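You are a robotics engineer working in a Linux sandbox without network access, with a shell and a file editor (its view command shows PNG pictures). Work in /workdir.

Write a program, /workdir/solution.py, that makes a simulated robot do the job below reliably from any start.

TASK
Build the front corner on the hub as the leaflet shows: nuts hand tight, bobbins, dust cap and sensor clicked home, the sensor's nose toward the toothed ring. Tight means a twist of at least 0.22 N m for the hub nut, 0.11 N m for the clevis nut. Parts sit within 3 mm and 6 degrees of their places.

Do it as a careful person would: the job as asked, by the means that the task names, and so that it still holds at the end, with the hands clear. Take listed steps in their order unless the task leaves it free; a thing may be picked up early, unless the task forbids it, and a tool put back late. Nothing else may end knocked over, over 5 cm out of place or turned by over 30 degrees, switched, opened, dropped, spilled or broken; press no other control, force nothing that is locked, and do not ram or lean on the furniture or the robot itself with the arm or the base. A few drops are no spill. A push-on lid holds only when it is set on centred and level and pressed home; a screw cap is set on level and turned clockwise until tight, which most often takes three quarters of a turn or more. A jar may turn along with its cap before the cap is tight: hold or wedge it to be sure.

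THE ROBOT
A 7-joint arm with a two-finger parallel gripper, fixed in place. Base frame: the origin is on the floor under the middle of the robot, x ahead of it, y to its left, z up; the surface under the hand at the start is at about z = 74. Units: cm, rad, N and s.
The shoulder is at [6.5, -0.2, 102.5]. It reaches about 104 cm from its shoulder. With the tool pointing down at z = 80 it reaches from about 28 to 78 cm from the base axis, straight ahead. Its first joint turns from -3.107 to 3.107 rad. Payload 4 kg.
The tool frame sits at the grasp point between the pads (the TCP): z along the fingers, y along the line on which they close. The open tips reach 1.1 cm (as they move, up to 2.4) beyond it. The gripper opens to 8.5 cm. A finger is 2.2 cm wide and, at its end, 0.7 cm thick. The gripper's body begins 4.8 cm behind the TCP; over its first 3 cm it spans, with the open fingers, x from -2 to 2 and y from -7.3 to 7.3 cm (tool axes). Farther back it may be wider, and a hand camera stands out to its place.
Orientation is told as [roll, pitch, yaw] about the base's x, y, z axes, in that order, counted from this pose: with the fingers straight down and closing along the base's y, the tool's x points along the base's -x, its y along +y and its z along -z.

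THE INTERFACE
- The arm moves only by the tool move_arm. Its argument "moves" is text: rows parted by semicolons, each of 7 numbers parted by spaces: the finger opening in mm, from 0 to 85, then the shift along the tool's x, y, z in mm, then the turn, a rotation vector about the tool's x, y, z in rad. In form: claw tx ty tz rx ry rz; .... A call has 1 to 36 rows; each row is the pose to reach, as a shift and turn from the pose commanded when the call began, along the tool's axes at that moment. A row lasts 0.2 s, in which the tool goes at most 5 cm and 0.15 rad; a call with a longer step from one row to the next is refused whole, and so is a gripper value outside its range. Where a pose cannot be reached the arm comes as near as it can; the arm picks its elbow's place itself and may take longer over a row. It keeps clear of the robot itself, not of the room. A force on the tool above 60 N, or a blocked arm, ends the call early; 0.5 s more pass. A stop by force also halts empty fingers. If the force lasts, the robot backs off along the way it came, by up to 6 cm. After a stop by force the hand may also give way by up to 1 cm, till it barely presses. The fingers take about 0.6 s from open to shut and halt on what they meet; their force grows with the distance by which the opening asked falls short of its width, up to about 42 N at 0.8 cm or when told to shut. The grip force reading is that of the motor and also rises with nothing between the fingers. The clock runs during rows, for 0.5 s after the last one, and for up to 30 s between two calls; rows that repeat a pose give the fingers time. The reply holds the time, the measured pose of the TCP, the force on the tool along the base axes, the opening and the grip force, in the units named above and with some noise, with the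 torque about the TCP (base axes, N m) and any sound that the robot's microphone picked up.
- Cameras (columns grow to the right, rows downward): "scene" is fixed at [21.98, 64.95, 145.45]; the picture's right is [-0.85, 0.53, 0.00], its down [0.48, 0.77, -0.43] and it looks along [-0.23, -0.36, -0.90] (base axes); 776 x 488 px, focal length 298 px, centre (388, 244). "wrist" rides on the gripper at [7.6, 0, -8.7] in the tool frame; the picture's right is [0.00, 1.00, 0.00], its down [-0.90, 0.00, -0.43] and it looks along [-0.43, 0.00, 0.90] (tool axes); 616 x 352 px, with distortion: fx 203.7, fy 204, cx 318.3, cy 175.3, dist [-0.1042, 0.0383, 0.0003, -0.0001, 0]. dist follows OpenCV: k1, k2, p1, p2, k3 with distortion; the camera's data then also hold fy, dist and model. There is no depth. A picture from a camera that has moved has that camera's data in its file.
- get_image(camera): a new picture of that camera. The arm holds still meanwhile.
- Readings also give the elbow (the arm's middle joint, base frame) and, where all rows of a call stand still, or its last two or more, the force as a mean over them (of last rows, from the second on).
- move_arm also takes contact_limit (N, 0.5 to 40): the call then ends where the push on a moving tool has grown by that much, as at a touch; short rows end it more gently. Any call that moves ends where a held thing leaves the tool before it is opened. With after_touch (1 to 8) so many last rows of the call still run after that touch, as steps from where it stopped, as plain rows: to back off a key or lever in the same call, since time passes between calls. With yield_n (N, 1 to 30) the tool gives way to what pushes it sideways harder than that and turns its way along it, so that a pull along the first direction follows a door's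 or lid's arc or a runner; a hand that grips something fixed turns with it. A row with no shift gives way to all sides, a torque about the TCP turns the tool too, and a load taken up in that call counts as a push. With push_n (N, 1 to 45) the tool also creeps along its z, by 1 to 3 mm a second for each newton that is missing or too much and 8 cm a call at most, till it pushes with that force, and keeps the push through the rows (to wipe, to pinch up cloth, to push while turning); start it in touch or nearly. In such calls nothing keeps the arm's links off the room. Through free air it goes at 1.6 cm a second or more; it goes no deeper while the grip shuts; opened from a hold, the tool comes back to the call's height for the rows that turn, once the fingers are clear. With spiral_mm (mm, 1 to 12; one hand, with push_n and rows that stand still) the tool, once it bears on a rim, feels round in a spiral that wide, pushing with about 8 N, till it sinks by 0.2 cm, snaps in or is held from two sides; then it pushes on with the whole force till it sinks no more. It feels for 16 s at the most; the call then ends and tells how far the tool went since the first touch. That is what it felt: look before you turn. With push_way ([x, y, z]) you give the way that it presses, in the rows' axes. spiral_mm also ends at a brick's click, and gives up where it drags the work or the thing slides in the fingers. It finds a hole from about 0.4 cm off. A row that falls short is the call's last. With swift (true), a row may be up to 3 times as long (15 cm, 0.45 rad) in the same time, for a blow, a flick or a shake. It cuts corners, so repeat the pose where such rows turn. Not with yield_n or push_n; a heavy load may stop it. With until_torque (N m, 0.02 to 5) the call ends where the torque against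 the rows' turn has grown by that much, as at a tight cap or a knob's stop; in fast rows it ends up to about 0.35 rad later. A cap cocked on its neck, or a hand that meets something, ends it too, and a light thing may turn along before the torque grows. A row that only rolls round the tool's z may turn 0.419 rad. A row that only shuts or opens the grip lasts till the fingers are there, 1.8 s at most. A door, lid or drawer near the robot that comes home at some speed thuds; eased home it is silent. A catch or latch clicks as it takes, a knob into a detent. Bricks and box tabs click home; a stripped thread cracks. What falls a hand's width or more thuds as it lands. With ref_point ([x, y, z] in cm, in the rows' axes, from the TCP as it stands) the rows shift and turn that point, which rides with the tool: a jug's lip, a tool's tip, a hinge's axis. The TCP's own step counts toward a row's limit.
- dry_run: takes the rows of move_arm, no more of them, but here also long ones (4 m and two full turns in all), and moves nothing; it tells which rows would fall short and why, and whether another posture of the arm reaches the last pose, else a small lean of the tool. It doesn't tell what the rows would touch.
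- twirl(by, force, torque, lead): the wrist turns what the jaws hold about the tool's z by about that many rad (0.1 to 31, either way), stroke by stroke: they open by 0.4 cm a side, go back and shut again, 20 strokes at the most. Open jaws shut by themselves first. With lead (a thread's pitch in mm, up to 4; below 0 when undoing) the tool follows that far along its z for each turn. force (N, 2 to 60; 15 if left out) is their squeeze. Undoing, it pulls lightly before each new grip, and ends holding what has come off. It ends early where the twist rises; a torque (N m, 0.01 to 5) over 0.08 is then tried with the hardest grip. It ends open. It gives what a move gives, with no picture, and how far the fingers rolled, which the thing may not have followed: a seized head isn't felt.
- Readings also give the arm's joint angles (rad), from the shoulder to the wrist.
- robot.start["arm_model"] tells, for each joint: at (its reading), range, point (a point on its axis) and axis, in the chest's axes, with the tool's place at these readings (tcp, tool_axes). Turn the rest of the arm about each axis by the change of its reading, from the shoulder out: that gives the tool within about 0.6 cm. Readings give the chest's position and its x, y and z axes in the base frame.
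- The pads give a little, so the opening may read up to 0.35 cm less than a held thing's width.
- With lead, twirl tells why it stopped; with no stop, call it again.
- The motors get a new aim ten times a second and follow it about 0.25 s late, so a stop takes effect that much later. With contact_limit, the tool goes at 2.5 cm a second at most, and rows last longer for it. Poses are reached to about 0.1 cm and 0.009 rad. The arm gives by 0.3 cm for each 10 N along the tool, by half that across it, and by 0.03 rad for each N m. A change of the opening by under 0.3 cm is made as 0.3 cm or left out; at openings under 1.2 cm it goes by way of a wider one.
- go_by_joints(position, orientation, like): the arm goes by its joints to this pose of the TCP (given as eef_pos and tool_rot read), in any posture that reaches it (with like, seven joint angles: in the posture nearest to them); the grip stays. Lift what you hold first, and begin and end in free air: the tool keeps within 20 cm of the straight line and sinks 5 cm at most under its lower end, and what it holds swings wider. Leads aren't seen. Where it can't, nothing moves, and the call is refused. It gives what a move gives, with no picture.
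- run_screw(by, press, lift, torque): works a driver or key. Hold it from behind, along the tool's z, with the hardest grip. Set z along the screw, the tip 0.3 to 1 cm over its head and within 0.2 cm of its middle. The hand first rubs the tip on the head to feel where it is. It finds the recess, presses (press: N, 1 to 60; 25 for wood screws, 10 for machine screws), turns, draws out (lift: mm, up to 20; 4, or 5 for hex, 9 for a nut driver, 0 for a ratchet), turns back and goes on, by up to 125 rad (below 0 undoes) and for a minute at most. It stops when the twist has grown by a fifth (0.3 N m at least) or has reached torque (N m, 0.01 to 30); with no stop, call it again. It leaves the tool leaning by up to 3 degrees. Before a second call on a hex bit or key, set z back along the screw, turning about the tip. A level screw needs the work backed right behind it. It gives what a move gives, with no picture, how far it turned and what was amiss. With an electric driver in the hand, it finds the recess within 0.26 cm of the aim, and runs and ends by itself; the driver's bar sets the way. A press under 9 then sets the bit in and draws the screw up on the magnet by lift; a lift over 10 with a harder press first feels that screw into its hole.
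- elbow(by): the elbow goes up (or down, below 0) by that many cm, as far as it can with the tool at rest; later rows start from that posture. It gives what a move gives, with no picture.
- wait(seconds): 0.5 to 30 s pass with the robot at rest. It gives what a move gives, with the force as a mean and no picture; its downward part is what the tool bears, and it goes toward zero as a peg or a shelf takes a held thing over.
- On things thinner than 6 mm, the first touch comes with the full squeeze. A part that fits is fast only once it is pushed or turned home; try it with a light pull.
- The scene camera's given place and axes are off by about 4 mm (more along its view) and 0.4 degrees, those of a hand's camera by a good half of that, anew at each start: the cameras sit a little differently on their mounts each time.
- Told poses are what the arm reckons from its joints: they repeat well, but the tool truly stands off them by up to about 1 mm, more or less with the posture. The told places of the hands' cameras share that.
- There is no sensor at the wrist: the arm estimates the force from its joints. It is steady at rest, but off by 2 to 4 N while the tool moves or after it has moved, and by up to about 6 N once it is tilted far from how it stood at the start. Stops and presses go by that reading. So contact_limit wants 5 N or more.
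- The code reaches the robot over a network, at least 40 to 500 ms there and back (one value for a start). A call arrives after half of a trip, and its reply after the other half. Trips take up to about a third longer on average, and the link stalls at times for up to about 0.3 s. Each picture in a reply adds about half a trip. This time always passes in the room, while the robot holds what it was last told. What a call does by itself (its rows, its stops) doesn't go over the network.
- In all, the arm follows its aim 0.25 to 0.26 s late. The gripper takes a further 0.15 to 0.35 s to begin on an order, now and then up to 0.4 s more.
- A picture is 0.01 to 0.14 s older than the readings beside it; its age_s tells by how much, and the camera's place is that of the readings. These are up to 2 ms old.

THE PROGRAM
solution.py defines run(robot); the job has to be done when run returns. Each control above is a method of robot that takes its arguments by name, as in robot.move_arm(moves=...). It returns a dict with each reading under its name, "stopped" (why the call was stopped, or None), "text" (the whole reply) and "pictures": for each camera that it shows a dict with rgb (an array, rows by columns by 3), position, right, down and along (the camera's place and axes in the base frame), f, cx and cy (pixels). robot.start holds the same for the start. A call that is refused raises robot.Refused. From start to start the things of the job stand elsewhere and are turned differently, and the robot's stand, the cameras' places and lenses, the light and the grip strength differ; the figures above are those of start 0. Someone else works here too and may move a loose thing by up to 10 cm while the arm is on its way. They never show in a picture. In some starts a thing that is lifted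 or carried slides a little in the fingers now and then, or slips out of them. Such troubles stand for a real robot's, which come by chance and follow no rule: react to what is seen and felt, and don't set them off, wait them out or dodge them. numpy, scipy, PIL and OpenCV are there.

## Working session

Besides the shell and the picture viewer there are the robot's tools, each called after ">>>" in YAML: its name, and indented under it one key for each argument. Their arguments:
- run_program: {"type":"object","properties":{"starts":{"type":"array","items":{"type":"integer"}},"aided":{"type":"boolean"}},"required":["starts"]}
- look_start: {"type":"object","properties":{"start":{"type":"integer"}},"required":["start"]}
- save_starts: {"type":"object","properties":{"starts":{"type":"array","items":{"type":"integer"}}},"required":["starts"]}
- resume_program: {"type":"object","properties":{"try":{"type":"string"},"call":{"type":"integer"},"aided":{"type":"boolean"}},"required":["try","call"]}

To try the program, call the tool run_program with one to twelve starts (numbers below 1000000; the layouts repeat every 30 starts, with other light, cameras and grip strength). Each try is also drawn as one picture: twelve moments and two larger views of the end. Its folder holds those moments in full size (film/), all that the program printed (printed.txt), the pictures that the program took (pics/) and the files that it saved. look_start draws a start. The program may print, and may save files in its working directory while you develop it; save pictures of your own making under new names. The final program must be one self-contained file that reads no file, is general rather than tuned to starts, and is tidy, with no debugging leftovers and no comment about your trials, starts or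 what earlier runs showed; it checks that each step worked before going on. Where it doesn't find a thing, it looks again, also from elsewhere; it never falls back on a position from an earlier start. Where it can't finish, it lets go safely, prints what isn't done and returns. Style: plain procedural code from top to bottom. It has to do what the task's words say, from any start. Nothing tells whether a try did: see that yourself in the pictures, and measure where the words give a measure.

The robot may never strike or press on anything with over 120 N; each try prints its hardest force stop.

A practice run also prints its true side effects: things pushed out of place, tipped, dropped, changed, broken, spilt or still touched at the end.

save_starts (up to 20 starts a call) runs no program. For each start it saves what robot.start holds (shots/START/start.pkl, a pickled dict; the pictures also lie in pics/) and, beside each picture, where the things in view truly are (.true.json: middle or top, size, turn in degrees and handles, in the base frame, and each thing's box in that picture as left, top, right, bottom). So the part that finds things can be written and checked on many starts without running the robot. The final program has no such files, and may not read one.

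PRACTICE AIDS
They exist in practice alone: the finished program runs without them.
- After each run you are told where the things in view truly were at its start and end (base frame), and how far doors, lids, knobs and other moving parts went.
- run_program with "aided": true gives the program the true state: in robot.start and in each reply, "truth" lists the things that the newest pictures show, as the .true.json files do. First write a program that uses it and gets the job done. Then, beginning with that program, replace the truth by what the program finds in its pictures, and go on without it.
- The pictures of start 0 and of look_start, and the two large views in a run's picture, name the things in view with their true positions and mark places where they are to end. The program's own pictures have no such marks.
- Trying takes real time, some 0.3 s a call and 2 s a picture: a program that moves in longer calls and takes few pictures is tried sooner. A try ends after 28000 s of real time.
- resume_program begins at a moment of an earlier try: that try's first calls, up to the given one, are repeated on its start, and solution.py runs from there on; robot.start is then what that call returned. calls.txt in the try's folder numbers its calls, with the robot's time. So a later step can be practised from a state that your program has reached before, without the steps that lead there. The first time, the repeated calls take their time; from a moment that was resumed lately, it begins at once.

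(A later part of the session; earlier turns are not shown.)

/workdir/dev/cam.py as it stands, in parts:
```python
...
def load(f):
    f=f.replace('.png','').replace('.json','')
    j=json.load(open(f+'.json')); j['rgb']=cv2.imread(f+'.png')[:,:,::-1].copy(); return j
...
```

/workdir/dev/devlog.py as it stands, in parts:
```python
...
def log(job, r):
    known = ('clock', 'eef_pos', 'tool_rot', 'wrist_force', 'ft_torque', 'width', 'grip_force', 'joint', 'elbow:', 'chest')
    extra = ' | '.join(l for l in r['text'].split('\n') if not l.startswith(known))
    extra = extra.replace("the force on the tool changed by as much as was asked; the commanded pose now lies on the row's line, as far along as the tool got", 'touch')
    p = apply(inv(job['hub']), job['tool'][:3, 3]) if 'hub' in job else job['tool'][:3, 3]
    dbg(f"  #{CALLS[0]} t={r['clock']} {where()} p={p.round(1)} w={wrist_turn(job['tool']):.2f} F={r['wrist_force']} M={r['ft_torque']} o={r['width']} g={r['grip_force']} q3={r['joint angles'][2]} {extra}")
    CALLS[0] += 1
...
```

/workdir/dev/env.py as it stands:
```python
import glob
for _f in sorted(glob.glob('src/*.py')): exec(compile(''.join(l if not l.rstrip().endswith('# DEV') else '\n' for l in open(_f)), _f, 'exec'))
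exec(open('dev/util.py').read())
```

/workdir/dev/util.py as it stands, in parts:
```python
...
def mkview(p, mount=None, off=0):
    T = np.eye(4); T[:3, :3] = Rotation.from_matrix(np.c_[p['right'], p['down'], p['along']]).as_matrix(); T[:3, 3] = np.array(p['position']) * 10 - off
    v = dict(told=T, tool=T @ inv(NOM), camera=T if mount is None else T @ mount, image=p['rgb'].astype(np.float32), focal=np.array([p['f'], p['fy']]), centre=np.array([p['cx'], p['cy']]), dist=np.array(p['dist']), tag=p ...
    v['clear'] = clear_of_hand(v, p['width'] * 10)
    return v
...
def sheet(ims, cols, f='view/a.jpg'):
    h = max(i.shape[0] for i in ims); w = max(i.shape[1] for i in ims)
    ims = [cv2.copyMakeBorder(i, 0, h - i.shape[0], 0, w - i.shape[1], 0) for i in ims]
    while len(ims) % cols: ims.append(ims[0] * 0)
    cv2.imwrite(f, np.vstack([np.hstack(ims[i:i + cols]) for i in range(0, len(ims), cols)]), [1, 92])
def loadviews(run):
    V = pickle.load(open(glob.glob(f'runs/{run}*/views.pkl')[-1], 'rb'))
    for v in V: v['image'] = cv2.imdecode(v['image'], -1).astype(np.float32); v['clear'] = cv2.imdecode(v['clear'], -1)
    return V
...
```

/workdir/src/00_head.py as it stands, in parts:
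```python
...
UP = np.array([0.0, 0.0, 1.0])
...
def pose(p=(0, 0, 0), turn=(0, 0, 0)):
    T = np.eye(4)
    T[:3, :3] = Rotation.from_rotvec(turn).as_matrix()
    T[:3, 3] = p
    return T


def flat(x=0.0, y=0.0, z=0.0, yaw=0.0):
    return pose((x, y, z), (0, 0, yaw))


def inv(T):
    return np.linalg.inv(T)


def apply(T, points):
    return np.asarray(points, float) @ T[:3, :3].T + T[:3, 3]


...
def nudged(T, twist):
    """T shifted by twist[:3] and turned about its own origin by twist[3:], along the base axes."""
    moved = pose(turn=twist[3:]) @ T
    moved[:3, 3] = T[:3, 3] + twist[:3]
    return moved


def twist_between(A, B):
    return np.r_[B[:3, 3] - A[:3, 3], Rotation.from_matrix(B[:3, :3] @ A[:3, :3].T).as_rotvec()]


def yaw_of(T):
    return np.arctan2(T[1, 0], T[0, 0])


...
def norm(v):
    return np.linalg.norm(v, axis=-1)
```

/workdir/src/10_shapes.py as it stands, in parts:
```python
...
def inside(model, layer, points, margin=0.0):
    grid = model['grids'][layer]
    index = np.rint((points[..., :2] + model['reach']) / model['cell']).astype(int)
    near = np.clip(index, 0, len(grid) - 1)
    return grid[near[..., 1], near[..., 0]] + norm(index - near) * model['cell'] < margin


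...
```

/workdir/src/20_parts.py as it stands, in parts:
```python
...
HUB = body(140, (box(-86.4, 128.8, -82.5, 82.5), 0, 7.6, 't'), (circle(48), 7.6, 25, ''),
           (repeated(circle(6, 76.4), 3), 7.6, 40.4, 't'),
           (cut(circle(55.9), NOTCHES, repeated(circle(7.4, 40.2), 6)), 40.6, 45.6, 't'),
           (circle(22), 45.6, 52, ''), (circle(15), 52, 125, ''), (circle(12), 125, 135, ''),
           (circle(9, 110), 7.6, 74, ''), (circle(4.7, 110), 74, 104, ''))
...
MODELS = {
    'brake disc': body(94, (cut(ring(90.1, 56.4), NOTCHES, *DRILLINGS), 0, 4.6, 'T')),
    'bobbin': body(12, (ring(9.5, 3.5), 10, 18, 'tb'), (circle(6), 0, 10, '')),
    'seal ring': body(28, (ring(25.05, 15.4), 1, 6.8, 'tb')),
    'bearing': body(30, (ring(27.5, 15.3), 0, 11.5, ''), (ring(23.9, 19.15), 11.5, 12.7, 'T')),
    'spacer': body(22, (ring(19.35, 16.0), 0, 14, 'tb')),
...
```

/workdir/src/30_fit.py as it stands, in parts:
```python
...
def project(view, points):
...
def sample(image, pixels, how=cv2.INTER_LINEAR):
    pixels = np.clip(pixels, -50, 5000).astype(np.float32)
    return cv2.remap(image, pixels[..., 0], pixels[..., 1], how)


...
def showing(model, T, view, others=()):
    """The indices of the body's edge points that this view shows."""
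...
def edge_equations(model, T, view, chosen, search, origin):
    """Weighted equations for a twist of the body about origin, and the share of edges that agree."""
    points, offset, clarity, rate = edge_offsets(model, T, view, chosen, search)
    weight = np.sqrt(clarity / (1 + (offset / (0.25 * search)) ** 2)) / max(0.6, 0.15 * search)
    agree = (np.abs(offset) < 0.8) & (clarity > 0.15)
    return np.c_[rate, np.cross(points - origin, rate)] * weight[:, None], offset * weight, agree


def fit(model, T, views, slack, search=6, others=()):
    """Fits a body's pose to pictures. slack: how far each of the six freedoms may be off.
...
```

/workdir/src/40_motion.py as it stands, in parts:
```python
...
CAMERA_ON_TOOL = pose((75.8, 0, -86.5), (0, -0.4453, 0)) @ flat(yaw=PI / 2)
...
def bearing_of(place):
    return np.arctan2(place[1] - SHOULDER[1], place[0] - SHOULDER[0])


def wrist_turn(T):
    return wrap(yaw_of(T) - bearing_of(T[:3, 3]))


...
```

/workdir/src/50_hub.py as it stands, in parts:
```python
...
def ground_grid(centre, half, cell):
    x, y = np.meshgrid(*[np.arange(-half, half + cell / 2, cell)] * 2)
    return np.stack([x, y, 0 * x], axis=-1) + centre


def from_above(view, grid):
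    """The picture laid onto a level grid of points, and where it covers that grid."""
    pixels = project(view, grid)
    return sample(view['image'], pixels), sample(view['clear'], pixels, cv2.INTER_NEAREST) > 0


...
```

View /workdir/view/a.jpg

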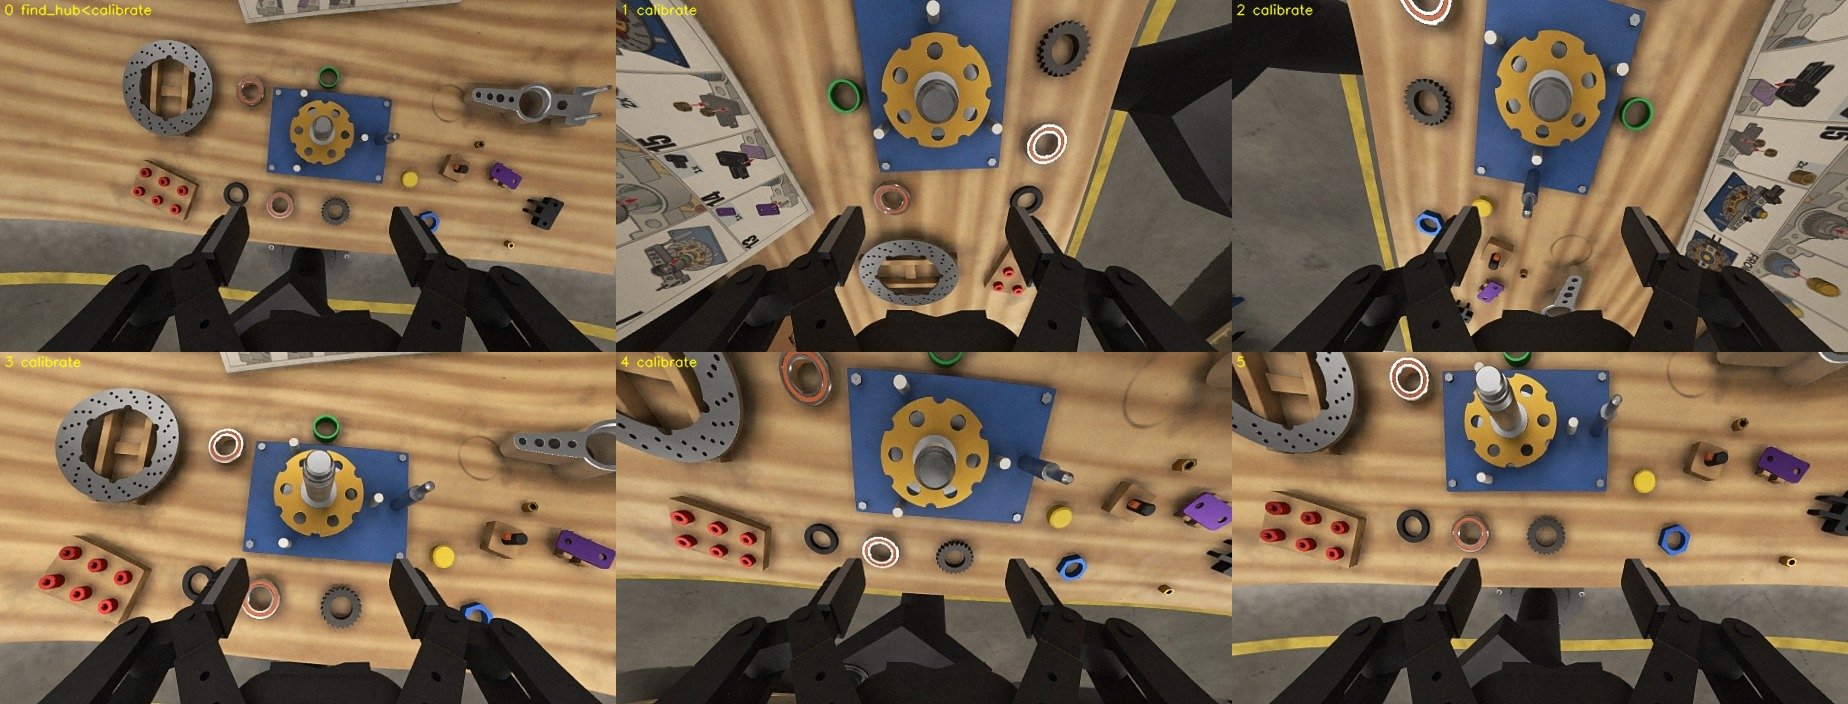

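```bash
cd /workdir && cat > dev/t2.py <<'EOF'
exec(open('dev/env.py').read())
import re
for run in sys.argv[1:]:
    V = loadviews(run)
    line = [l for l in open(glob.glob(f'runs/{run}*/log.txt')[-1]) if l.startswith('hub')][0]
    n = [float(x) for x in re.findall(r'-?\d+\.?\d*', line)]
    hub = flat(*n[:3], np.radians(n[3]))
    print(run, n[:4], 'shift', (V[-1]['told'] - V[-1]['tool'] @ CAMERA_ON_TOOL)[:3, 3])
    for v in V:
        T, a = fit(HUB, hub, [v], (10, 10, 10, .03, .03, .03))
        print('  ', twist_between(hub, T) * [1, 1, 1, 1e3, 1e3, 1e3], round(a, 2))
EOF
python3 dev/t2.py 009_start5 009_start11 008_start0; python3 -c "
import pickle
for s in (0,5,11):
    d=pickle.load(open(f'shots/{s}/start.pkl','rb')); print(d.keys()); print(d['text']); print(d['arm_model'])
" | cut -c1-1500
```

```text
009_start5 [407.65, 410.57, 736.43, -44.97] shift [-0.29 -0.8   0.01]
   [-0.19  0.22 -0.49 -0.25  0.5   1.22] 0.88
   [ 0.02 -0.34  0.1  -6.01  4.74  0.65] 0.84
   [-0.38  0.21  0.37 -0.3   8.28 -0.01] 0.92
   [ 0.26 -0.21 -0.27 -1.72  0.24  0.49] 0.86
   [-0.38 -0.3   0.2  -5.14  3.47 -0.  ] 0.88
   [0.3  0.4  0.31 0.4  3.13 1.38] 0.85
   [ -2.96   6.46  -4.39  47.81 -58.19  -1.74] 0.88
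   [-2.31  2.68  0.61 -0.06  5.85  1.25] 0.96
   [-1.18 -0.12 -0.5  -5.77  3.19  1.04] 0.91
   [ 0.57 -2.49  0.15 -5.03  0.12  0.3 ] 1.0
   [ 1.83 -1.97  0.43 -4.68 -0.87  0.78] 0.99
009_start11 [516.27, 446.45, 741.08, -44.73] shift [0.13 0.33 0.08]
   [ 0.04  0.09  0.1  -1.15  3.33  0.33] 0.87
   [ 0.01  0.01  0.11 -0.47 -1.36 -0.61] 0.85
   [ 0.01  0.   -0.09  1.22 -0.56 -0.13] 0.91
   [-0.18  0.03  0.04 -0.53 -0.92  0.29] 0.87
   [ 0.13 -0.14 -0.03 -0.33  0.34 -0.08] 0.88
   [-0.29  0.17  0.11 -0.92  0.83  0.13] 0.85
   [-2.11  0.28 -0.27 -1.33 -1.33 -1.75] 1.0
   [-2.02 -0.76 -0.44 -2.17 -2.41  0.3 ] 0.96
   [-0.57 -0.66  0.14  1.57  1.24 -0.97] 0.91
   [ 1.38 -0.63  0.31  2.97 -1.32  0.44] 1.0
   [ 1.66  0.22  0.09  0.49 -0.14  0.76] 1.0
008_start0 [374.57, 445.69, 740.09, -44.91] shift [-0.18  0.41  0.06]
   [-0.01 -0.05 -0.74 -0.48 -1.67  0.45] 0.87
   [-0.04 -0.04  0.11 -0.62  0.09  0.3 ] 0.83
   [-0.09 -0.07  0.22  0.21  0.14 -0.37] 0.9
   [-0.04  0.21 -0.13  0.6  -1.38  0.38] 0.85
   [ 0.26 -0.14 -0.01 -1.85  0.31 -0.06] 0.87
   [-0.03  0.6  -0.03  1.7   0.99  2.02] 0.85
   [-1.38  1.23  0.41  2.37  1.45 -0.74] 1.0
   [-1.74  0.31 -0.11 -1.14  0.42  0.1 ] 0.96
   [-0.42 -0.36 -0.18 -0.59  0.47  0.32] 0.91
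   [ 0.69 -1.47  0.55 -0.09 -0.65 -0.79] 1.0
   [ 1.45 -0.9   0.39 -1.28 -0.48  0.79] 1.0
dict_keys(['stopped', 'text', 'clock', 'eef_pos', 'tool_rot', 'wrist_force', 'ft_torque', 'width', 'grip_force', 'joint angles', 'elbow', 'chest position', 'chest axes', 'pictures', 'arm_model'])
clock: 0.0
eef_pos: [24.1, 39.17, 103.93]
tool_rot: [0.0, 0.0, 0.0]
wrist_force: [0.0, 0.0, 0.0]
ft_torque: [0.0, 0.0, 0.0]
width: 8.52
grip_force: 0.0
joint angles: [1.14, 0.305, 0.007, 1.513, -0.002, 1.323, 2.009]
elbow: [11.82, 11.28, 142.59]
chest position: [0.01, -0.02, 102.48]
chest axes: [[1.0, 0.0002, 0.0], [-0.0002, 1.0, 0.0], [0.0, 0.0, 1.0]]
{'at': [1.1404, 0.30526, 0.00716, 1.51337, -0.00192, 1.32244, 2.00922], 'range': [[-3.05433, 3.05433], [-2.19911, 2.19911], [-3.05433, 3.05433], [0.03491, 2.53073], [-3.05433, 3.05433], [-2.04204, 2.04204], [-3.05433, 3.05433]], 'point': [[6.0, 0.0, -12.84], [6.49, -0.22, 0.0], [9.71, 5.26, 20.07], [11.77, 11.27, 40.13], [19.76, 29.84, 35.01], [24.09, 39.15, 32.42], [24.08, 39.16, 15.67]], 'axis': [[0.0, 0.0, 1.0], [-0.9088, 0.4173, 0.0], [-0.1254, -0.2731, -0.9538], [-0.9059, 0.4235, -0.0021], [-0.411, -0.878, 0.2454], [-0.9057, 0.4239, -0.0002], [-0.0004, -0.0004, 1.0]], 'slides': [False, False, False, False, False, False, False], 'tcp': [24.09, 39.17, 1.47], 'tool_axes': [[-1.0, -0.0007, -0.0004], [-0.0007, 1.0, 0.0004], [0.0004, 0.0004, -1.0]]}
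dict_keys(['stopped', 'text', 'clock', 'eef_pos', 'tool_rot', 'wrist_force', 'ft_torque', 'width', 'grip_force', 'joint angles', 'elbow', 'chest position', 'chest axes', 'pictures', 'arm_model'])
clock: 0.0
eef_pos: [37.65, -0.19, 113.44]
tool_rot: [0.005, -0.004, 0.0]
wrist_force: [0.0, 0.0, 0.0]
ft_torque: [0.0, 0.0, 0.0]
width: 8.51
grip_force: 0.0
joint angles: [-1.977, -0.476, -1.257, 1.548, -0.464, 1.733, -2.466]
elbow: [12.92, 18.58, 139.61]
chest position: [-0.0, 0.01, 102.47]
chest axes: [[1.0, 0.0002, 0.0], [-0.0002, 1.0, 0.0], [0.0, 0.0, 1.0]]
{'at': [-1.97693, -0.47613, -1.25716, 1.54828, -0.46426, 1.73329, -2.46598], 'range': [[-3.05433, 3.05433], [-2.19911, 2.19911], [-3.05433, 3.05433], [0.03491, 2.53073], [-3.05433, 3.05433], [-2.04204, 2.04204], [-3.05433, 3.05433]], 'point': [[6.0, 0.0, -12.84], [5.51, 0.21, 0.0], [8.73, 9.32, 18.7], [12.93, 18.6, 37.12], [29.36, 6.14, 40.21], [37.53, -0.4, 41.92], [37.6, -0.29, 25.17]], 'axis': [[0.0, 0.0, 1.0], [0.9187, -0.395, 0.0], [-0.181, -0.4211, -0.8888], [0.6173, 0.6548, -0.436], [-0.7695, 0.6179, -0.1614], [0.6253, 0.7804, 0.0065], [-0.0039, -0.0053, 1.0]], 'slides': [False, False, False, False, False, False, False], 'tcp': [37.66, -0.22, 10.97], 'tool_axes': [[-1.0, 0.0, -0.0039], [0.0, 1.0, 0.0053], [0.0039, 0.0053, -1.0]]}
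dict_keys(['stopped', 'text', 'clock', 'eef_pos', 'tool_rot', 'wrist_force', 'ft_torque', 'width', 'grip_force', 'joint angles', 'elbow', 'chest position', 'chest axes', 'pictures', 'arm_model'])
clock: 0.0
eef_pos: [19.3, 32.33, 111.67]
tool_rot: [0.002, -0.002, 0.0]
wrist_force: [0.0, 0.0, 0.0]
ft_torque: [0.0, 0.0, 0.0]
width: 8.5
grip_force: 0.1
joint angles: [1.175, 0.084, -0.002, 1.545, 0.002, 1.511, 1.963]
elbow: [7.89, 3.0, 144.38]
chest position: [0.0, -0.0, 102.47]
chest axes: [[1.0, 0.0002, 0.0], [-0.0002, 1.0, 0.0], [0.0, 0.0, 1.0]]
{'at': [1.1753, 0.08378, -0.00227, 1.54427, 0.00105, 1.5118, 1.96419], 'range': [[-3.05433, 3.05433], [-2.19911, 2.19911], [-3.05433, 3.05433], [0.03491, 2.53073], [-3.05433, 3.05433], [-2.04204, 2.04204], [-3.05433, 3.05433]], 'point': [[6.0, 0.0, -12.84], [6.5, -0.21, 0.0], [7.76, 1.17, 20.96], [7.85, 3.04, 41.93], [15.24, 22.51, 40.74], [19.27, 32.28, 40.13], [19.28, 32.31, 23.39]], 'axis': [[0.0, 0.0, 1.0], [-0.9228, 0.3852, 0.0], [-0.0322, -0.0772, -0.9965], [-0.9237, 0.3831, 0.0002], [-0.3825, -0.9222, 0.0571], [-0.9237, 0.3831, -0.0009], [-0.0015, -0.0013, 1.0]], 'slides': [False, False, False, False, False, False, False], 'tcp': [19.3, 32.33, 9.18], 'tool_axes': [[-1.0, -0.0003, -0.0015], [-0.0003, 1.0, 0.0013], [0.0015, 0.0013, -1.0]]}
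```

```bash
cd /workdir && cat > dev/t3.py <<'EOF'
exec(open('dev/env.py').read())
import re
from scipy.optimize import least_squares
def chain(m, q):
    T = pose((0, 0, 1024.8)); ax = []; pt = []
    for a, p, at, x in zip(m['axis'], m['point'], m['at'], q):
        a, p = np.array(a), np.array(p) * 10
        ax.append(T[:3, :3] @ a); pt.append(apply(T, p))
        T = T @ pose(p, a * (x - at)) @ pose(-p)
    E = pose(np.array(m['tcp']) * 10); E[:3, :3] = np.array(m['tool_axes']).T
    return T @ E, np.array(ax), np.array(pt)
for run in sys.argv[2:]:
    V = loadviews(run); s = int(run.split('start')[1]); m = pickle.load(open(f'shots/{s}/start.pkl', 'rb'))['arm_model']
    L = open(glob.glob(f'runs/{run}/log.txt')[-1]).read().split('\n')
    n = [float(x) for x in re.findall(r'-?\d+\.?\d*', [l for l in L if l.startswith('hub')][0])]
    q3 = [float(re.search(r'q3=(\S+)', L[i - 1])[1]) for i, l in enumerate(L) if 'picture' in l]
    for v, c in zip(V, q3):
        f = lambda x: twist_between(chain(m, np.insert(x, 2, c))[0], v['tool']) * [1, 1, 1, 300, 300, 300]
        r = least_squares(f, [bearing_of(v['tool'][:3, 3]), .4, 1.5, 0, 1.2, wrist_turn(v['tool'])]); v['q'] = np.insert(r.x, 2, c)
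        v['base'] = v['tool'] @ CAMERA_ON_TOOL
    V = V[:int(sys.argv[1])]
    for sq in (1e-6, 0.003):
        hub = flat(*n[:3], np.radians(n[3])); mount = inv(V[0]['base']) @ V[0]['camera']; dq = np.zeros(7)
        stiffness = 1 / np.array([20, 20, 20, 1e-5, 1e-5, 0.1, 3, 3, 8, 0.006, 0.006, 0.006] + [sq] * 7) ** 2
        arm_slack = np.diag(np.array([0.1, 0.1, 0.1, 0.0004, 0.0004, 0.0003]) ** 2)
        for search in (4, 2.5, 2.5, 1.5, 1.5, 1.5):
            H, g = np.diag(stiffness), -stiffness * np.r_[np.zeros(6), twist_between(pose(), mount), dq]; res = []
            for view in V:
                _, ax, pt = chain(m, view['q']); J = np.r_[np.cross(ax, view['base'][:3, 3] - pt).T, ax.T]
                camera = view['camera'] = nudged(view['base'], J @ dq) @ mount
                A, b, agree = edge_equations(HUB, hub, view, showing(HUB, hub, view), search, camera[:3, 3])
                lever = np.eye(6); lever[:3, 3:] = np.cross(np.eye(3), (hub - camera)[:3, 3])
                shares = np.c_[lever, -np.kron(np.eye(2), camera[:3, :3]), -J]
                eased = shares.T @ np.linalg.inv(np.eye(6) + A.T @ A @ arm_slack) @ A.T
                H, g = H + eased @ A @ shares, g + eased @ b
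                res.append(norm(np.linalg.lstsq(A[:, :2], b, rcond=None)[0]))
            c = np.linalg.solve(H, g)
            hub, mount, dq = nudged(hub, c[:6]), mount @ pose(c[6:9], c[9:12]), dq + c[12:]
        print(run, hub[:3, 3], np.degrees(yaw_of(hub)).round(2), (twist_between(pose(), mount) * [1, 1, 1, 1e3, 1e3, 1e3]).round(1), (dq * 1e3).round(1), np.array(res).round(1))
EOF
python3 dev/t3.py 11 009_start5 009_start11 008_start0 009_start23 009_start29; python3 dev/t3.py 5 009_start5 009_start11 008_start0
```

```text
009_start5 [407.6  410.49 736.92] -44.8 [-1.1  1.8  1.5  3.1  1.7 -8.3] [-0. -0.  0. -0.  0. -0.  0.] [0.2 0.1 0.2 0.3 0.3 0.4 0.9 1.3 0.8 1.9 0.9]
009_start5 [409.77 411.66 738.77] -44.91 [-0.9  0.7  1.6 -0.6  0.3 -5.6] [-0.1 -4.1  0.9  0.2  1.  -3.2  1.3] [0.3 0.2 0.2 0.3 0.1 0.7 0.3 0.5 0.6 1.1 0.1]
009_start11 [516.23 446.47 740.99] -44.95 [-1.6 -0.6  1.2  1.8 -2.4  1.5] [ 0. -0. -0. -0. -0. -0. -0.] [0.2 0.  0.1 0.3 0.2 0.2 1.1 0.8 0.6 0.9 1. ]
009_start11 [516.29 447.41 740.71] -44.9 [-1.8 -1.   1.4  0.5 -1.6  1. ] [ 0.2  0.  -0.8  0.1 -0.4 -1.7 -0.3] [0.3 0.1 0.1 0.1 0.1 0.3 0.4 0.4 0.5 0.5 0.3]
008_start0 [374.52 445.66 740.26] -44.95 [ 2.8  1.4 -0.3  5.  -2.4 -5.7] [ 0. -0.  0. -0. -0. -0.  0.] [0.1 0.  0.1 0.2 0.3 0.5 1.8 1.2 0.3 1.6 1.5]
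008_start0 [375.25 446.23 739.4 ] -44.99 [ 2.9  1.   0.1  3.8 -3.  -5. ] [-0.1  0.8  0.3  0.  -0.4 -2.5  0.6] [0.3 0.2 0.1 0.3 0.2 0.7 0.4 0.4 0.2 1.  0.3]
009_start23 [530.38  50.83 740.86] -89.9 [ 0.5  0.2 -0.9  3.4  3.2  2.7] [-0. -0.  0. -0. -0. -0. -0.] [0.2 0.2 0.2 0.2 0.1 0.3 1.2 1.5 0.5 1.1 1.2]
009_start23 [531.12  50.62 739.68] -89.99 [ 0.4  0.1 -0.7  2.4  3.2  2.2] [-0.1  2.2  1.5 -0.2 -0.7 -2.9 -0.1] [0.3 0.1 0.1 0.2 0.  0.4 0.2 0.5 0.3 0.7 0.2]
009_start29 [679.32 100.18 740.07] -89.92 [ 0.1 -0.8 -3.9  4.4 -1.8 -3.5] [-0. -0.  0. -0. -0. -0.  0.] [0.3 0.2 0.1 0.3 0.3 0.3 1.5 1.4 0.4 1.8 1.6]
009_start29 [681.21 100.58 741.01] -89.9 [ 0.  -1.2 -4.4  1.8 -1.4 -3.9] [ 0.2  0.6  0.7 -2.4 -1.1 -2.2  0.7] [0.2 0.2 0.1 0.  0.1 0.4 0.6 0.4 0.3 0.9 0.6]
009_start5 [407.59 410.52 736.53] -44.96 [-1.2  1.3  1.6  1.6  1.  -5.8] [-0. -0.  0. -0.  0. -0.  0.] [0.3 0.2 0.2 0.2 0.3]
009_start5 [409.32 411.57 739.65] -44.93 [-0.8  0.7  1.1 -0.8 -0.3 -5.2] [-0.  -4.8  0.5 -0.5  0.9 -0.8  1.1] [0.2 0.1 0.1 0.1 0.1]
009_start11 [516.28 446.44 741.04] -44.7 [-1.6 -0.7  1.   1.2 -1.2 -2.8] [ 0.  0. -0.  0. -0.  0.  0.] [0.1 0.1 0.  0.1 0.1]
009_start11 [515.98 446.66 741.18] -44.71 [-1.6 -0.7  1.   1.2 -1.2 -2.1] [ 0.  -0.1 -0.1 -0.1 -0.7  0.4  0.5] [0.1 0.1 0.  0.1 0.1]
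008_start0 [374.58 445.67 740.2 ] -44.84 [ 2.7  1.3 -0.4  4.4 -1.5 -7.4] [ 0. -0. -0. -0. -0. -0.  0.] [0.1 0.1 0.1 0.1 0.2]
008_start0 [374.78 446.22 739.78] -44.94 [ 2.8  1.2 -0.3  3.9 -2.6 -5.1] [ 0.   1.1 -0.2 -0.6 -0.3 -1.1  0.6] [0.1 0.1 0.1 0.  0.2]
```

```bash
cd /workdir; ls shots/5 shots/5/pics; head -c 700 shots/5/pics/*scene.true.json; cat >> dev/util.py <<'EOF'
import re, json
KIND = {'floating brake disc': 'brake disc', 'seal ring': 'seal ring', 'wheel bearing': 'bearing', 'bearing spacer': 'spacer', 'front upright': 'upright', 'toothed speed ring': 'toothed ring', 'camber shim': 'shim', 'ball joint clevis': 'clevis', 'drive bobbin': 'bobbin', 'hub nut': 'hub nut', 'dust cap': 'dust cap', 'speed sensor': 'sensor', 'clevis nut': 'clevis nut'}
def hubof(run):
    line = [l for l in open(glob.glob(f'runs/{run}*/log.txt')[-1]) if l.startswith('hub')][0]
    n = [float(x) for x in re.findall(r'-?\d+\.?\d*', line)]
    return flat(*n[:3], np.radians(n[3]))
EOF
grep -n "middle\|turn" dev/dims.py | head
```

```text
shots/5:
pics
start.pkl

shots/5/pics:
000_scene.json
000_scene.png
000_scene.true.json
000_wrist.json
000_wrist.png
000_wrist.true.json
{"time_s": 0.0, "things": [{"name": "floating brake disc", "centre": [23.9, 66.8, 75.8], "size": [18.0, 18.0, 0.5], "yaw": -45.0, "tilt": 0, "foot_top_z": [75.6, 76.1], "box": [438, 128, 484, 155]}, {"name": "seal ring", "centre": [20.3, 42.9, 74.4], "size": [5.0, 5.0, 0.8], "yaw": -31.0, "tilt": 0, "foot_top_z": [74.0, 74.8], "box": [437, 175, 451, 185]}, {"name": "wheel bearing", "centre": [35.8, 56.2, 74.6], "size": [5.5, 5.5, 1.3], "yaw": 131.0, "tilt": 0, "foot_top_z": [74.0, 75.3], "box": [482, 158, 498, 169]}, {"name": "bearing spacer", "centre": [48.9, 48.6, 74.7], "size": [3.9, 3.9, 1.4], "yaw": 34.0, "tilt":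 0, "foot_top_z": [74.0, 75.4], "box": [523, 176, 535, 186]}, {"name": "fro24:def build(k): return body(*DEF[k][1](D[k]))
30:def at(x,y,z,yaw,dx=0): return flat(x,y,z,R(yaw))@flat(dx)
48:    return idx[k]
```

```bash
cd /workdir && sed -n 30,45p dev/dims.py | cut -c1-260; cat >> dev/util.py <<'EOF'
def truth(s):
    out = {}
    for f in glob.glob(f'shots/{s % 30}/pics/*.true.json'):
        for t in json.load(open(f))['things']:
            out[(t['name'], tuple(t['centre']))] = t
    res = []
    for t in out.values():
        k = KIND.get(t['name'], t['name'])
        res.append((k, flat(t['centre'][0] * 10, t['centre'][1] * 10, t['foot_top_z'][0] * 10, np.radians(t['yaw'])) @ flat({'upright': -13, 'clevis': 15.4, 'sensor': 3.3}.get(k, 0))))
    return res
EOF
python3 - <<'EOF'
exec(open('dev/env.py').read())
from collections import Counter
for s in (0,3,5,8,9,10,11,23,24,25,27,28,29):
    c = Counter(k for k, T in truth(s)); print(s, [k for k in MODELS if k not in c], [k for k in c if k not in MODELS])
EOF
```

```text
def at(x,y,z,yaw,dx=0): return flat(x,y,z,R(yaw))@flat(dx)
OBJ=[['hub',0,at(410,338,740,-45),range(6)],['disc',0,at(228,583,756,-37),range(6,12)],['seal',0,at(189,406,740,0),range(18,24)],['bearing',0,at(210,306,740,0),range(24,30)],
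['toothed',0,at(426,137,740,-84),range(30,36)],['hubnut',0,at(503,42,740,-59),range(36,42)],['cap',0,at(508,156,740,0),range(42,48)],['sensor',0,at(566,105,745,-65,3),range(48,54)],['spacer',0,at(572,240,740,0),range(54,60)],
['shim',0,at(648,127,752,30),range(60,66)],['nut',0,at(589,-43,740,-6),range(66,72)],['clevis',0,at(774,-44,740,-119,15),range(72,78)],['upright',0,at(778,108,740,-73,-12.5),[80,81]],
['hub',1,at(366,436,740,-45),[0,1,2,3,10,11,12,13]],['upright',1,at(608,269,740,-49,-12.5),[14,15,16]],['sensor',1,at(513,201,745,-45,3),[14,15,17]],['shim',1,at(605,126,752,50),[14,15,18]]]
M={k:build(k) for k in DEF}
used=sorted({(o[1],i) for o in OBJ for i in o[3]}); pert={u:np.zeros(6) for u in used}
lens=np.zeros((2,3))
def setcams():
    for r,i in used:
        v=runs[r][i]; v['camera']=nudged(v['told']@mount[r],pert[r,i]); v['clear']=clear_of_hand(v,v['opening'])
        v['focal']=np.array([203.7,204])*(1+lens[r,0]); v['centre']=np.array([318.3,175.3])+lens[r,1:]
setcams()
for o in OBJ:
    o[2],q=fit(M[o[0]],o[2],[runs[o[1]][i] for i in o[3]],[5,5,0,0,0,.05],search=10 if o[0]=='hub' else 4); print(o[0],o[2][:3,3],round(q,2),end='; ')
idx={}
0 ['dust cap', 'sensor', 'clevis nut'] []
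3 ['bobbin'] ['sensor rest', 'shim rest']
5 [] []
8 ['dust cap', 'sensor', 'clevis nut'] []
9 ['dust cap', 'sensor', 'clevis nut'] []
10 ['dust cap', 'sensor', 'clevis nut'] []
11 ['dust cap', 'sensor', 'clevis nut'] []
23 ['dust cap', 'sensor', 'clevis nut'] []
24 ['dust cap', 'sensor', 'clevis nut'] []
25 ['dust cap', 'sensor', 'clevis nut'] []
27 ['dust cap', 'sensor', 'clevis nut'] []
28 ['dust cap', 'sensor', 'clevis nut'] []
29 ['dust cap', 'sensor', 'clevis nut'] []
```

```bash
cd /workdir && cat > dev/t4.py <<'EOF'
exec(open('dev/env.py').read())
ims = []
for s in (0,3,5,8,9,10,11,23,24,25,27,28,29)[1:]:
    run = f'009_start{s}/'[:-1] if s else '008_start0'
    V = pickle.load(open(f'runs/{run}/views.pkl', 'rb'))
    for v in V: v['image'] = cv2.imdecode(v['image'], -1).astype(np.float32); v['clear'] = cv2.imdecode(v['clear'], -1)
    hub = hubof(run + '/../' + run + '/.'[:0]) if 0 else None
    line = [l for l in open(f'runs/{run}/log.txt') if l.startswith('hub')][0]
    n = [float(x) for x in re.findall(r'-?\d+\.?\d*', line)]; hub = flat(*n[:3], np.radians(n[3]))
    u, w = np.meshgrid(np.arange(-560, 700, 2.), np.arange(380, -320, -2.))
    G = apply(hub, np.stack([u, w, 0 * u + 10], -1)); best = np.full(u.shape, 1e9); out = np.zeros(u.shape + (3,), np.uint8)
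    for v in V[5:]:
        im, seen = from_above(v, G); d = norm((G - v['camera'][:3, 3])[..., :2]) + 1e9 * ~seen
        out[d < best] = im[d < best]; best = np.minimum(best, d)
    out = out[:, :, ::-1].copy(); cv2.putText(out, str(s), (4, 20), 0, 0.7, (0, 255, 255), 2); ims.append(out)
sheet(ims, 3)
EOF
python3 dev/t4.py
```

```text
(no output)
```

View /workdir/view/a.jpg

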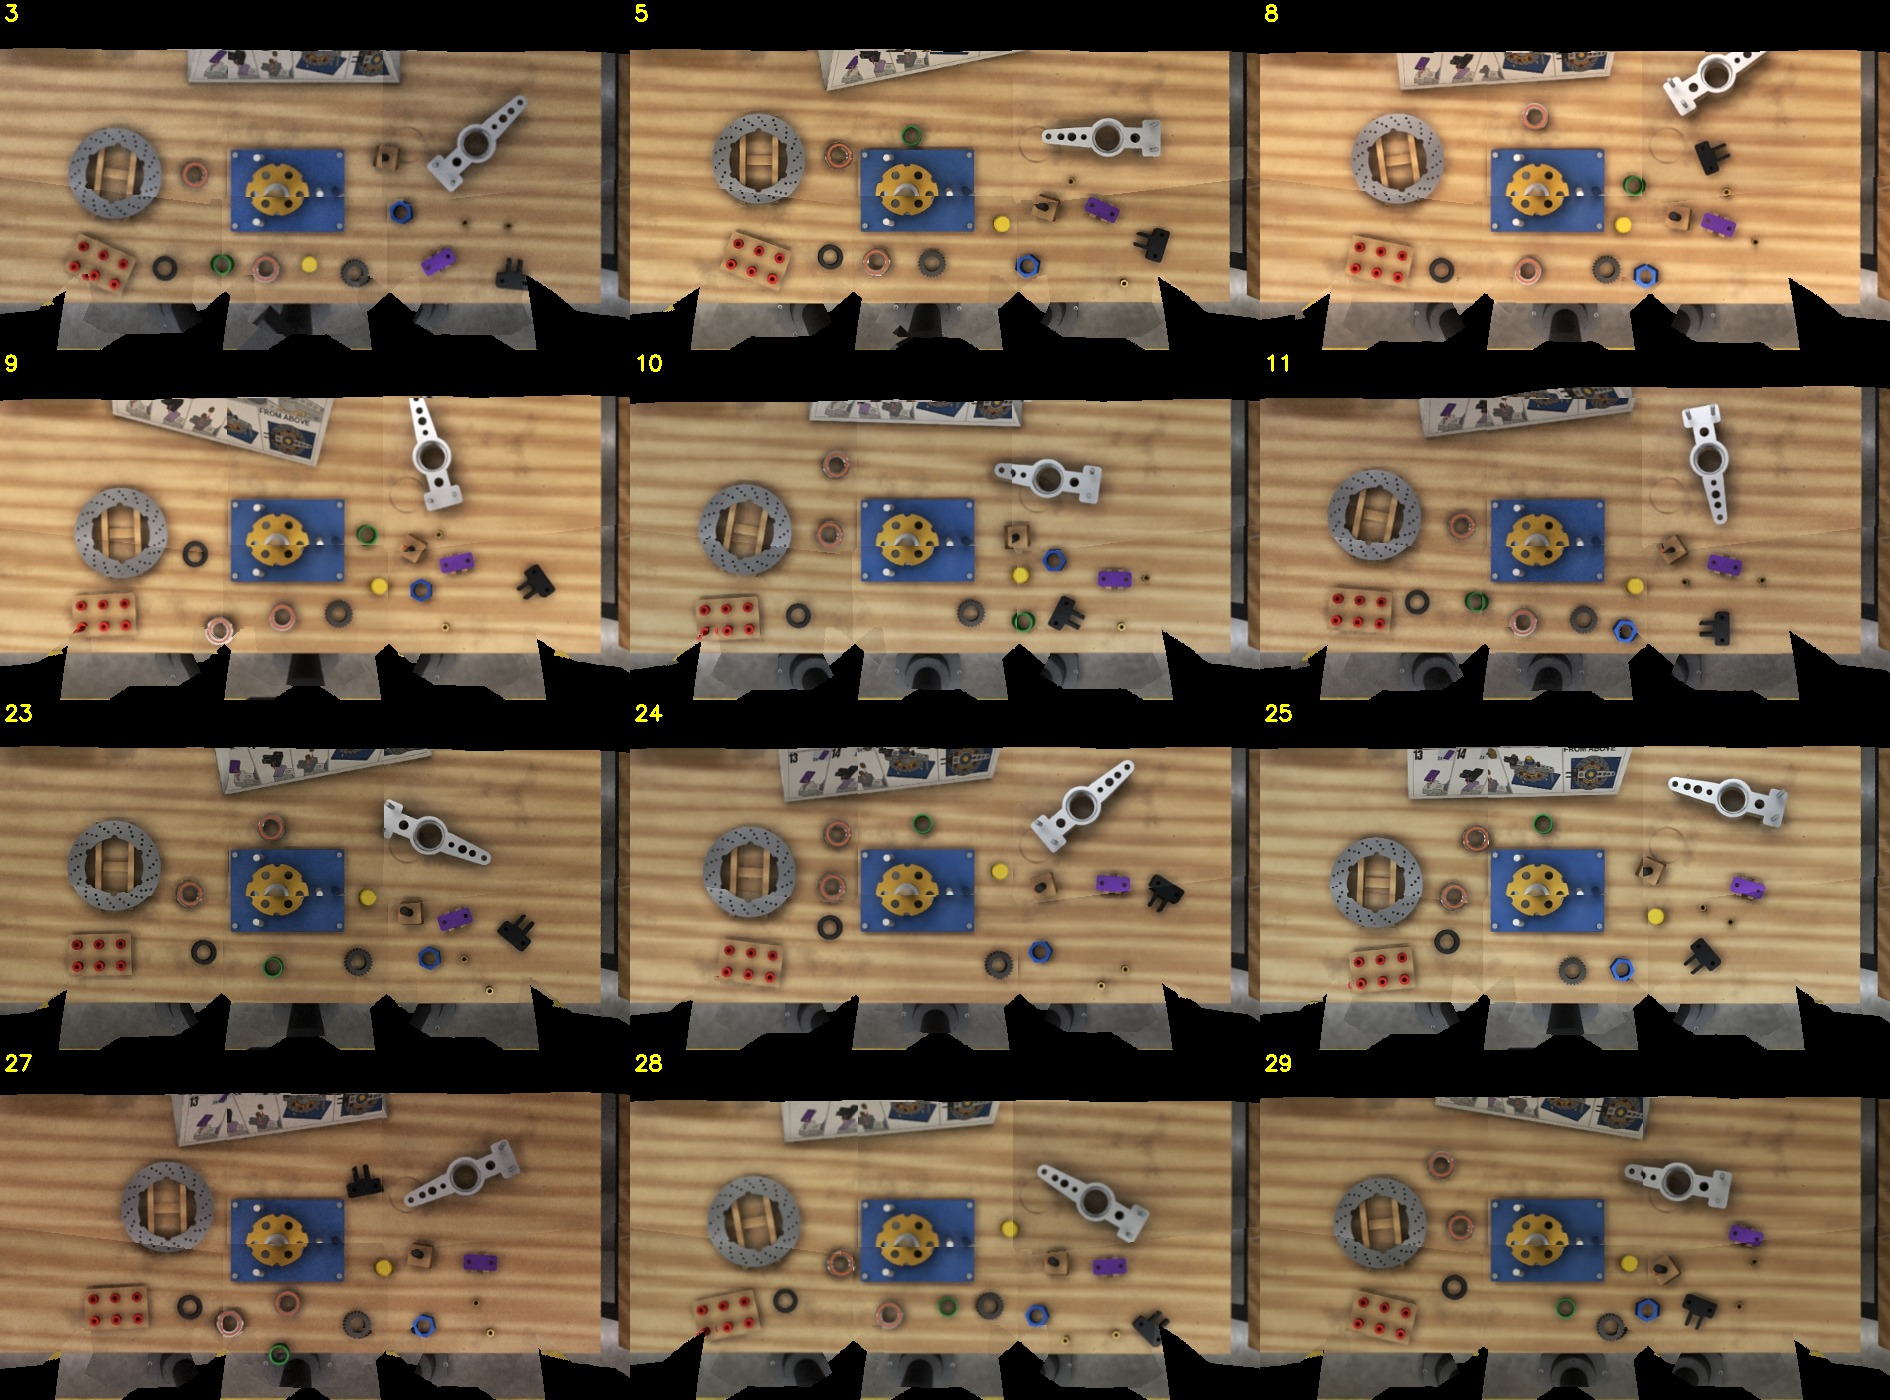

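```bash
cd /workdir && python3 - <<'EOF'
import re
s = open('dev/util.py').read()
s = s.replace("glob.glob(f'runs/{run}*/views.pkl')[-1]", "rundir(run) + '/views.pkl'").replace("glob.glob(f'runs/{run}*/log.txt')[-1]", "rundir(run) + '/log.txt'")
s += '''
def rundir(run):
    return (glob.glob(f'runs/{run}') or sorted(glob.glob(f'runs/{run}*')))[-1]
SURVEYS = ['008_start0'] + [f'009_start{s}' for s in (3,5,8,9,10,11,23,24,25,27,28,29)]
'''
open('dev/util.py', 'w').write(s)
EOF
cat > dev/t5.py <<'EOF'
exec(open('dev/env.py').read())
def tints(view):
    r, g, b = np.moveaxis(np.log(view['image'] + 10), 2, 0)
    t = np.stack([g, r - g, b - g], axis=-1)
    wood = (view['clear'] > 0) & (t[..., 1] > 0.1) & (t[..., 1] < 0.5) & (t[..., 2] < -0.15) & (t[..., 2] > -0.6)
    return t - np.median(t[wood], axis=0), np.median(t[wood], axis=0)
S = {}; crops = {'bearing': [], 'clevis nut': [], 'sensor': []}
for run in SURVEYS:
    V = loadviews(run); s = int(run.split('start')[1])
    for v in V[5:]:
        t, w = tints(v); S.setdefault('woodref', []).append(w[None])
        for k, T in truth(s):
            if k not in MODELS or norm((T - v['camera'])[:2, 3]) > 200: continue
            m = MODELS[k]; T, q = fit(m, T, [v], (3, 3, 0, 0, 0, .05), search=4)
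            if q < 0.5: continue
            li = {'bearing': 1, 'dust cap': 1}.get(k, 0)
            g = ground_grid(m['layers'][li][2] * UP, m['reach'], 1.0).reshape(-1, 3); g = g[inside(m, li, g, -1.0)]
            px = project(v, apply(T, g))[None, :30000]; ok = sample(v['clear'], px, cv2.INTER_NEAREST)[0] > 0
            if ok.mean() > 0.9: S.setdefault(k, []).append(np.median(sample(t, px)[0][ok], 0)[None])
for k, x in S.items():
    x = np.vstack(x); print(f'{k:14s}', len(x), 'min', x.min(0), 'med', np.median(x, 0), 'max', x.max(0))
EOF
python3 dev/t5.py
```

```text
woodref        78 min [ 4.71  0.15 -0.36] med [ 4.97  0.2  -0.31] max [ 5.18  0.26 -0.26]
bearing        37 min [-0.37  0.16 -0.06] med [-0.26  0.29 -0.  ] max [-0.1   0.33  0.13]
spacer         20 min [-0.37 -0.82 -0.27] med [-0.13 -0.71 -0.23] max [ 0.11 -0.56 -0.18]
toothed ring   10 min [-0.76 -0.16  0.26] med [-0.67 -0.15  0.27] max [-0.61 -0.14  0.28]
hub nut        17 min [-0.74 -0.69  0.83] med [-0.38 -0.67  0.92] max [-0.18 -0.59  0.94]
shim           25 min [-1.01  0.3   1.04] med [-0.72  0.32  1.2 ] max [-0.29  0.34  1.22]
clevis         14 min [-1.52 -0.22  0.32] med [-1.26 -0.21  0.34] max [-0.86 -0.18  0.36]
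upright        12 min [ 0.17 -0.22  0.3 ] med [ 0.28 -0.21  0.32] max [ 0.46 -0.19  0.33]
brake disc     15 min [-0.15 -0.2   0.3 ] med [-0.09 -0.19  0.31] max [ 0.11 -0.17  0.32]
seal ring      19 min [-1.09 -0.17  0.23] med [-0.99 -0.15  0.27] max [-0.88 -0.11  0.28]
bobbin         68 min [-1.26  0.82  0.08] med [-1.    1.    0.14] max [-0.58  1.05  0.18]
dust cap       2 min [ 0.34 -0.08 -0.72] med [ 0.35 -0.07 -0.7 ] max [ 0.36 -0.06 -0.69]
clevis nut     6 min [-0.52 -0.1  -0.24] med [ 0.2  -0.05 -0.16] max [ 0.4   0.05 -0.07]
sensor         4 min [-1.07 -0.16  0.26] med [-1.03 -0.16  0.29] max [-0.79 -0.13  0.31]
```

```bash
cd /workdir && cat > dev/t6.py <<'EOF'
exec(open('dev/env.py').read())
P = pickle.load(open('runs/005_start14/pics.pkl', 'rb'))
print([(i, p['tag']) for i, p in enumerate(P) if i % 6 == 0])
ims = []
tr = [T for k, T in truth(14) if k == 'bobbin']
for idx, c in ((range(12, 18), None), (range(66, 72), (589, -43, 746)), (range(48, 54), (566, 105, 765))):
    for i in idx:
        v = mkview(P[i], pose((0, 0, -7.1), (.0033, .0033, -.0017)))
        if c is None: c = min((T[:3, 3] + 12 * UP for T in tr), key=lambda p: norm(p - mkview(P[17])['tool'][:3, 3])) if tr else mkview(P[17])['tool'][:3, 3] * (1, 1, 0) + 758 * UP
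        px = project(v, np.array(c, float)); sc = norm(v['camera'][:3, 3] - c) / 25
        M = np.array([[sc, 0, 120 - px[0] * sc], [0, sc, 120 - px[1] * sc]]) if i > 60 or i < 20 else np.array([[sc / 2, 0, 120 - px[0] * sc / 2], [0, sc / 2, 120 - px[1] * sc / 2]])
        ims.append(cv2.warpAffine(P[i]['rgb'][:, :, ::-1].copy(), M, (240, 240), flags=cv2.INTER_CUBIC))
for run in ('009_start3', '009_start5'):
    V = loadviews(run)
    for k, T in truth(int(run[-1])):
        if k in ('clevis nut', 'sensor'):
            for v in V[6:8]:
                im = from_above(v, ground_grid(T[:3, 3] + MODELS[k]['height'] * UP, 30, 0.25))[0]
                ims.append(im[:240, :240, ::-1].astype(np.uint8))
sheet(ims, 6)
EOF
python3 dev/t6.py
```

```text
[(0, 'hub'), (6, 'disc'), (12, 'tray'), (18, 'seal'), (24, 'bearing'), (30, 'toothed'), (36, 'hubnut'), (42, 'cap'), (48, 'sensor'), (54, 'spacer'), (60, 'shim'), (66, 'nut'), (72, 'clevis'), (78, 'upright')]
```

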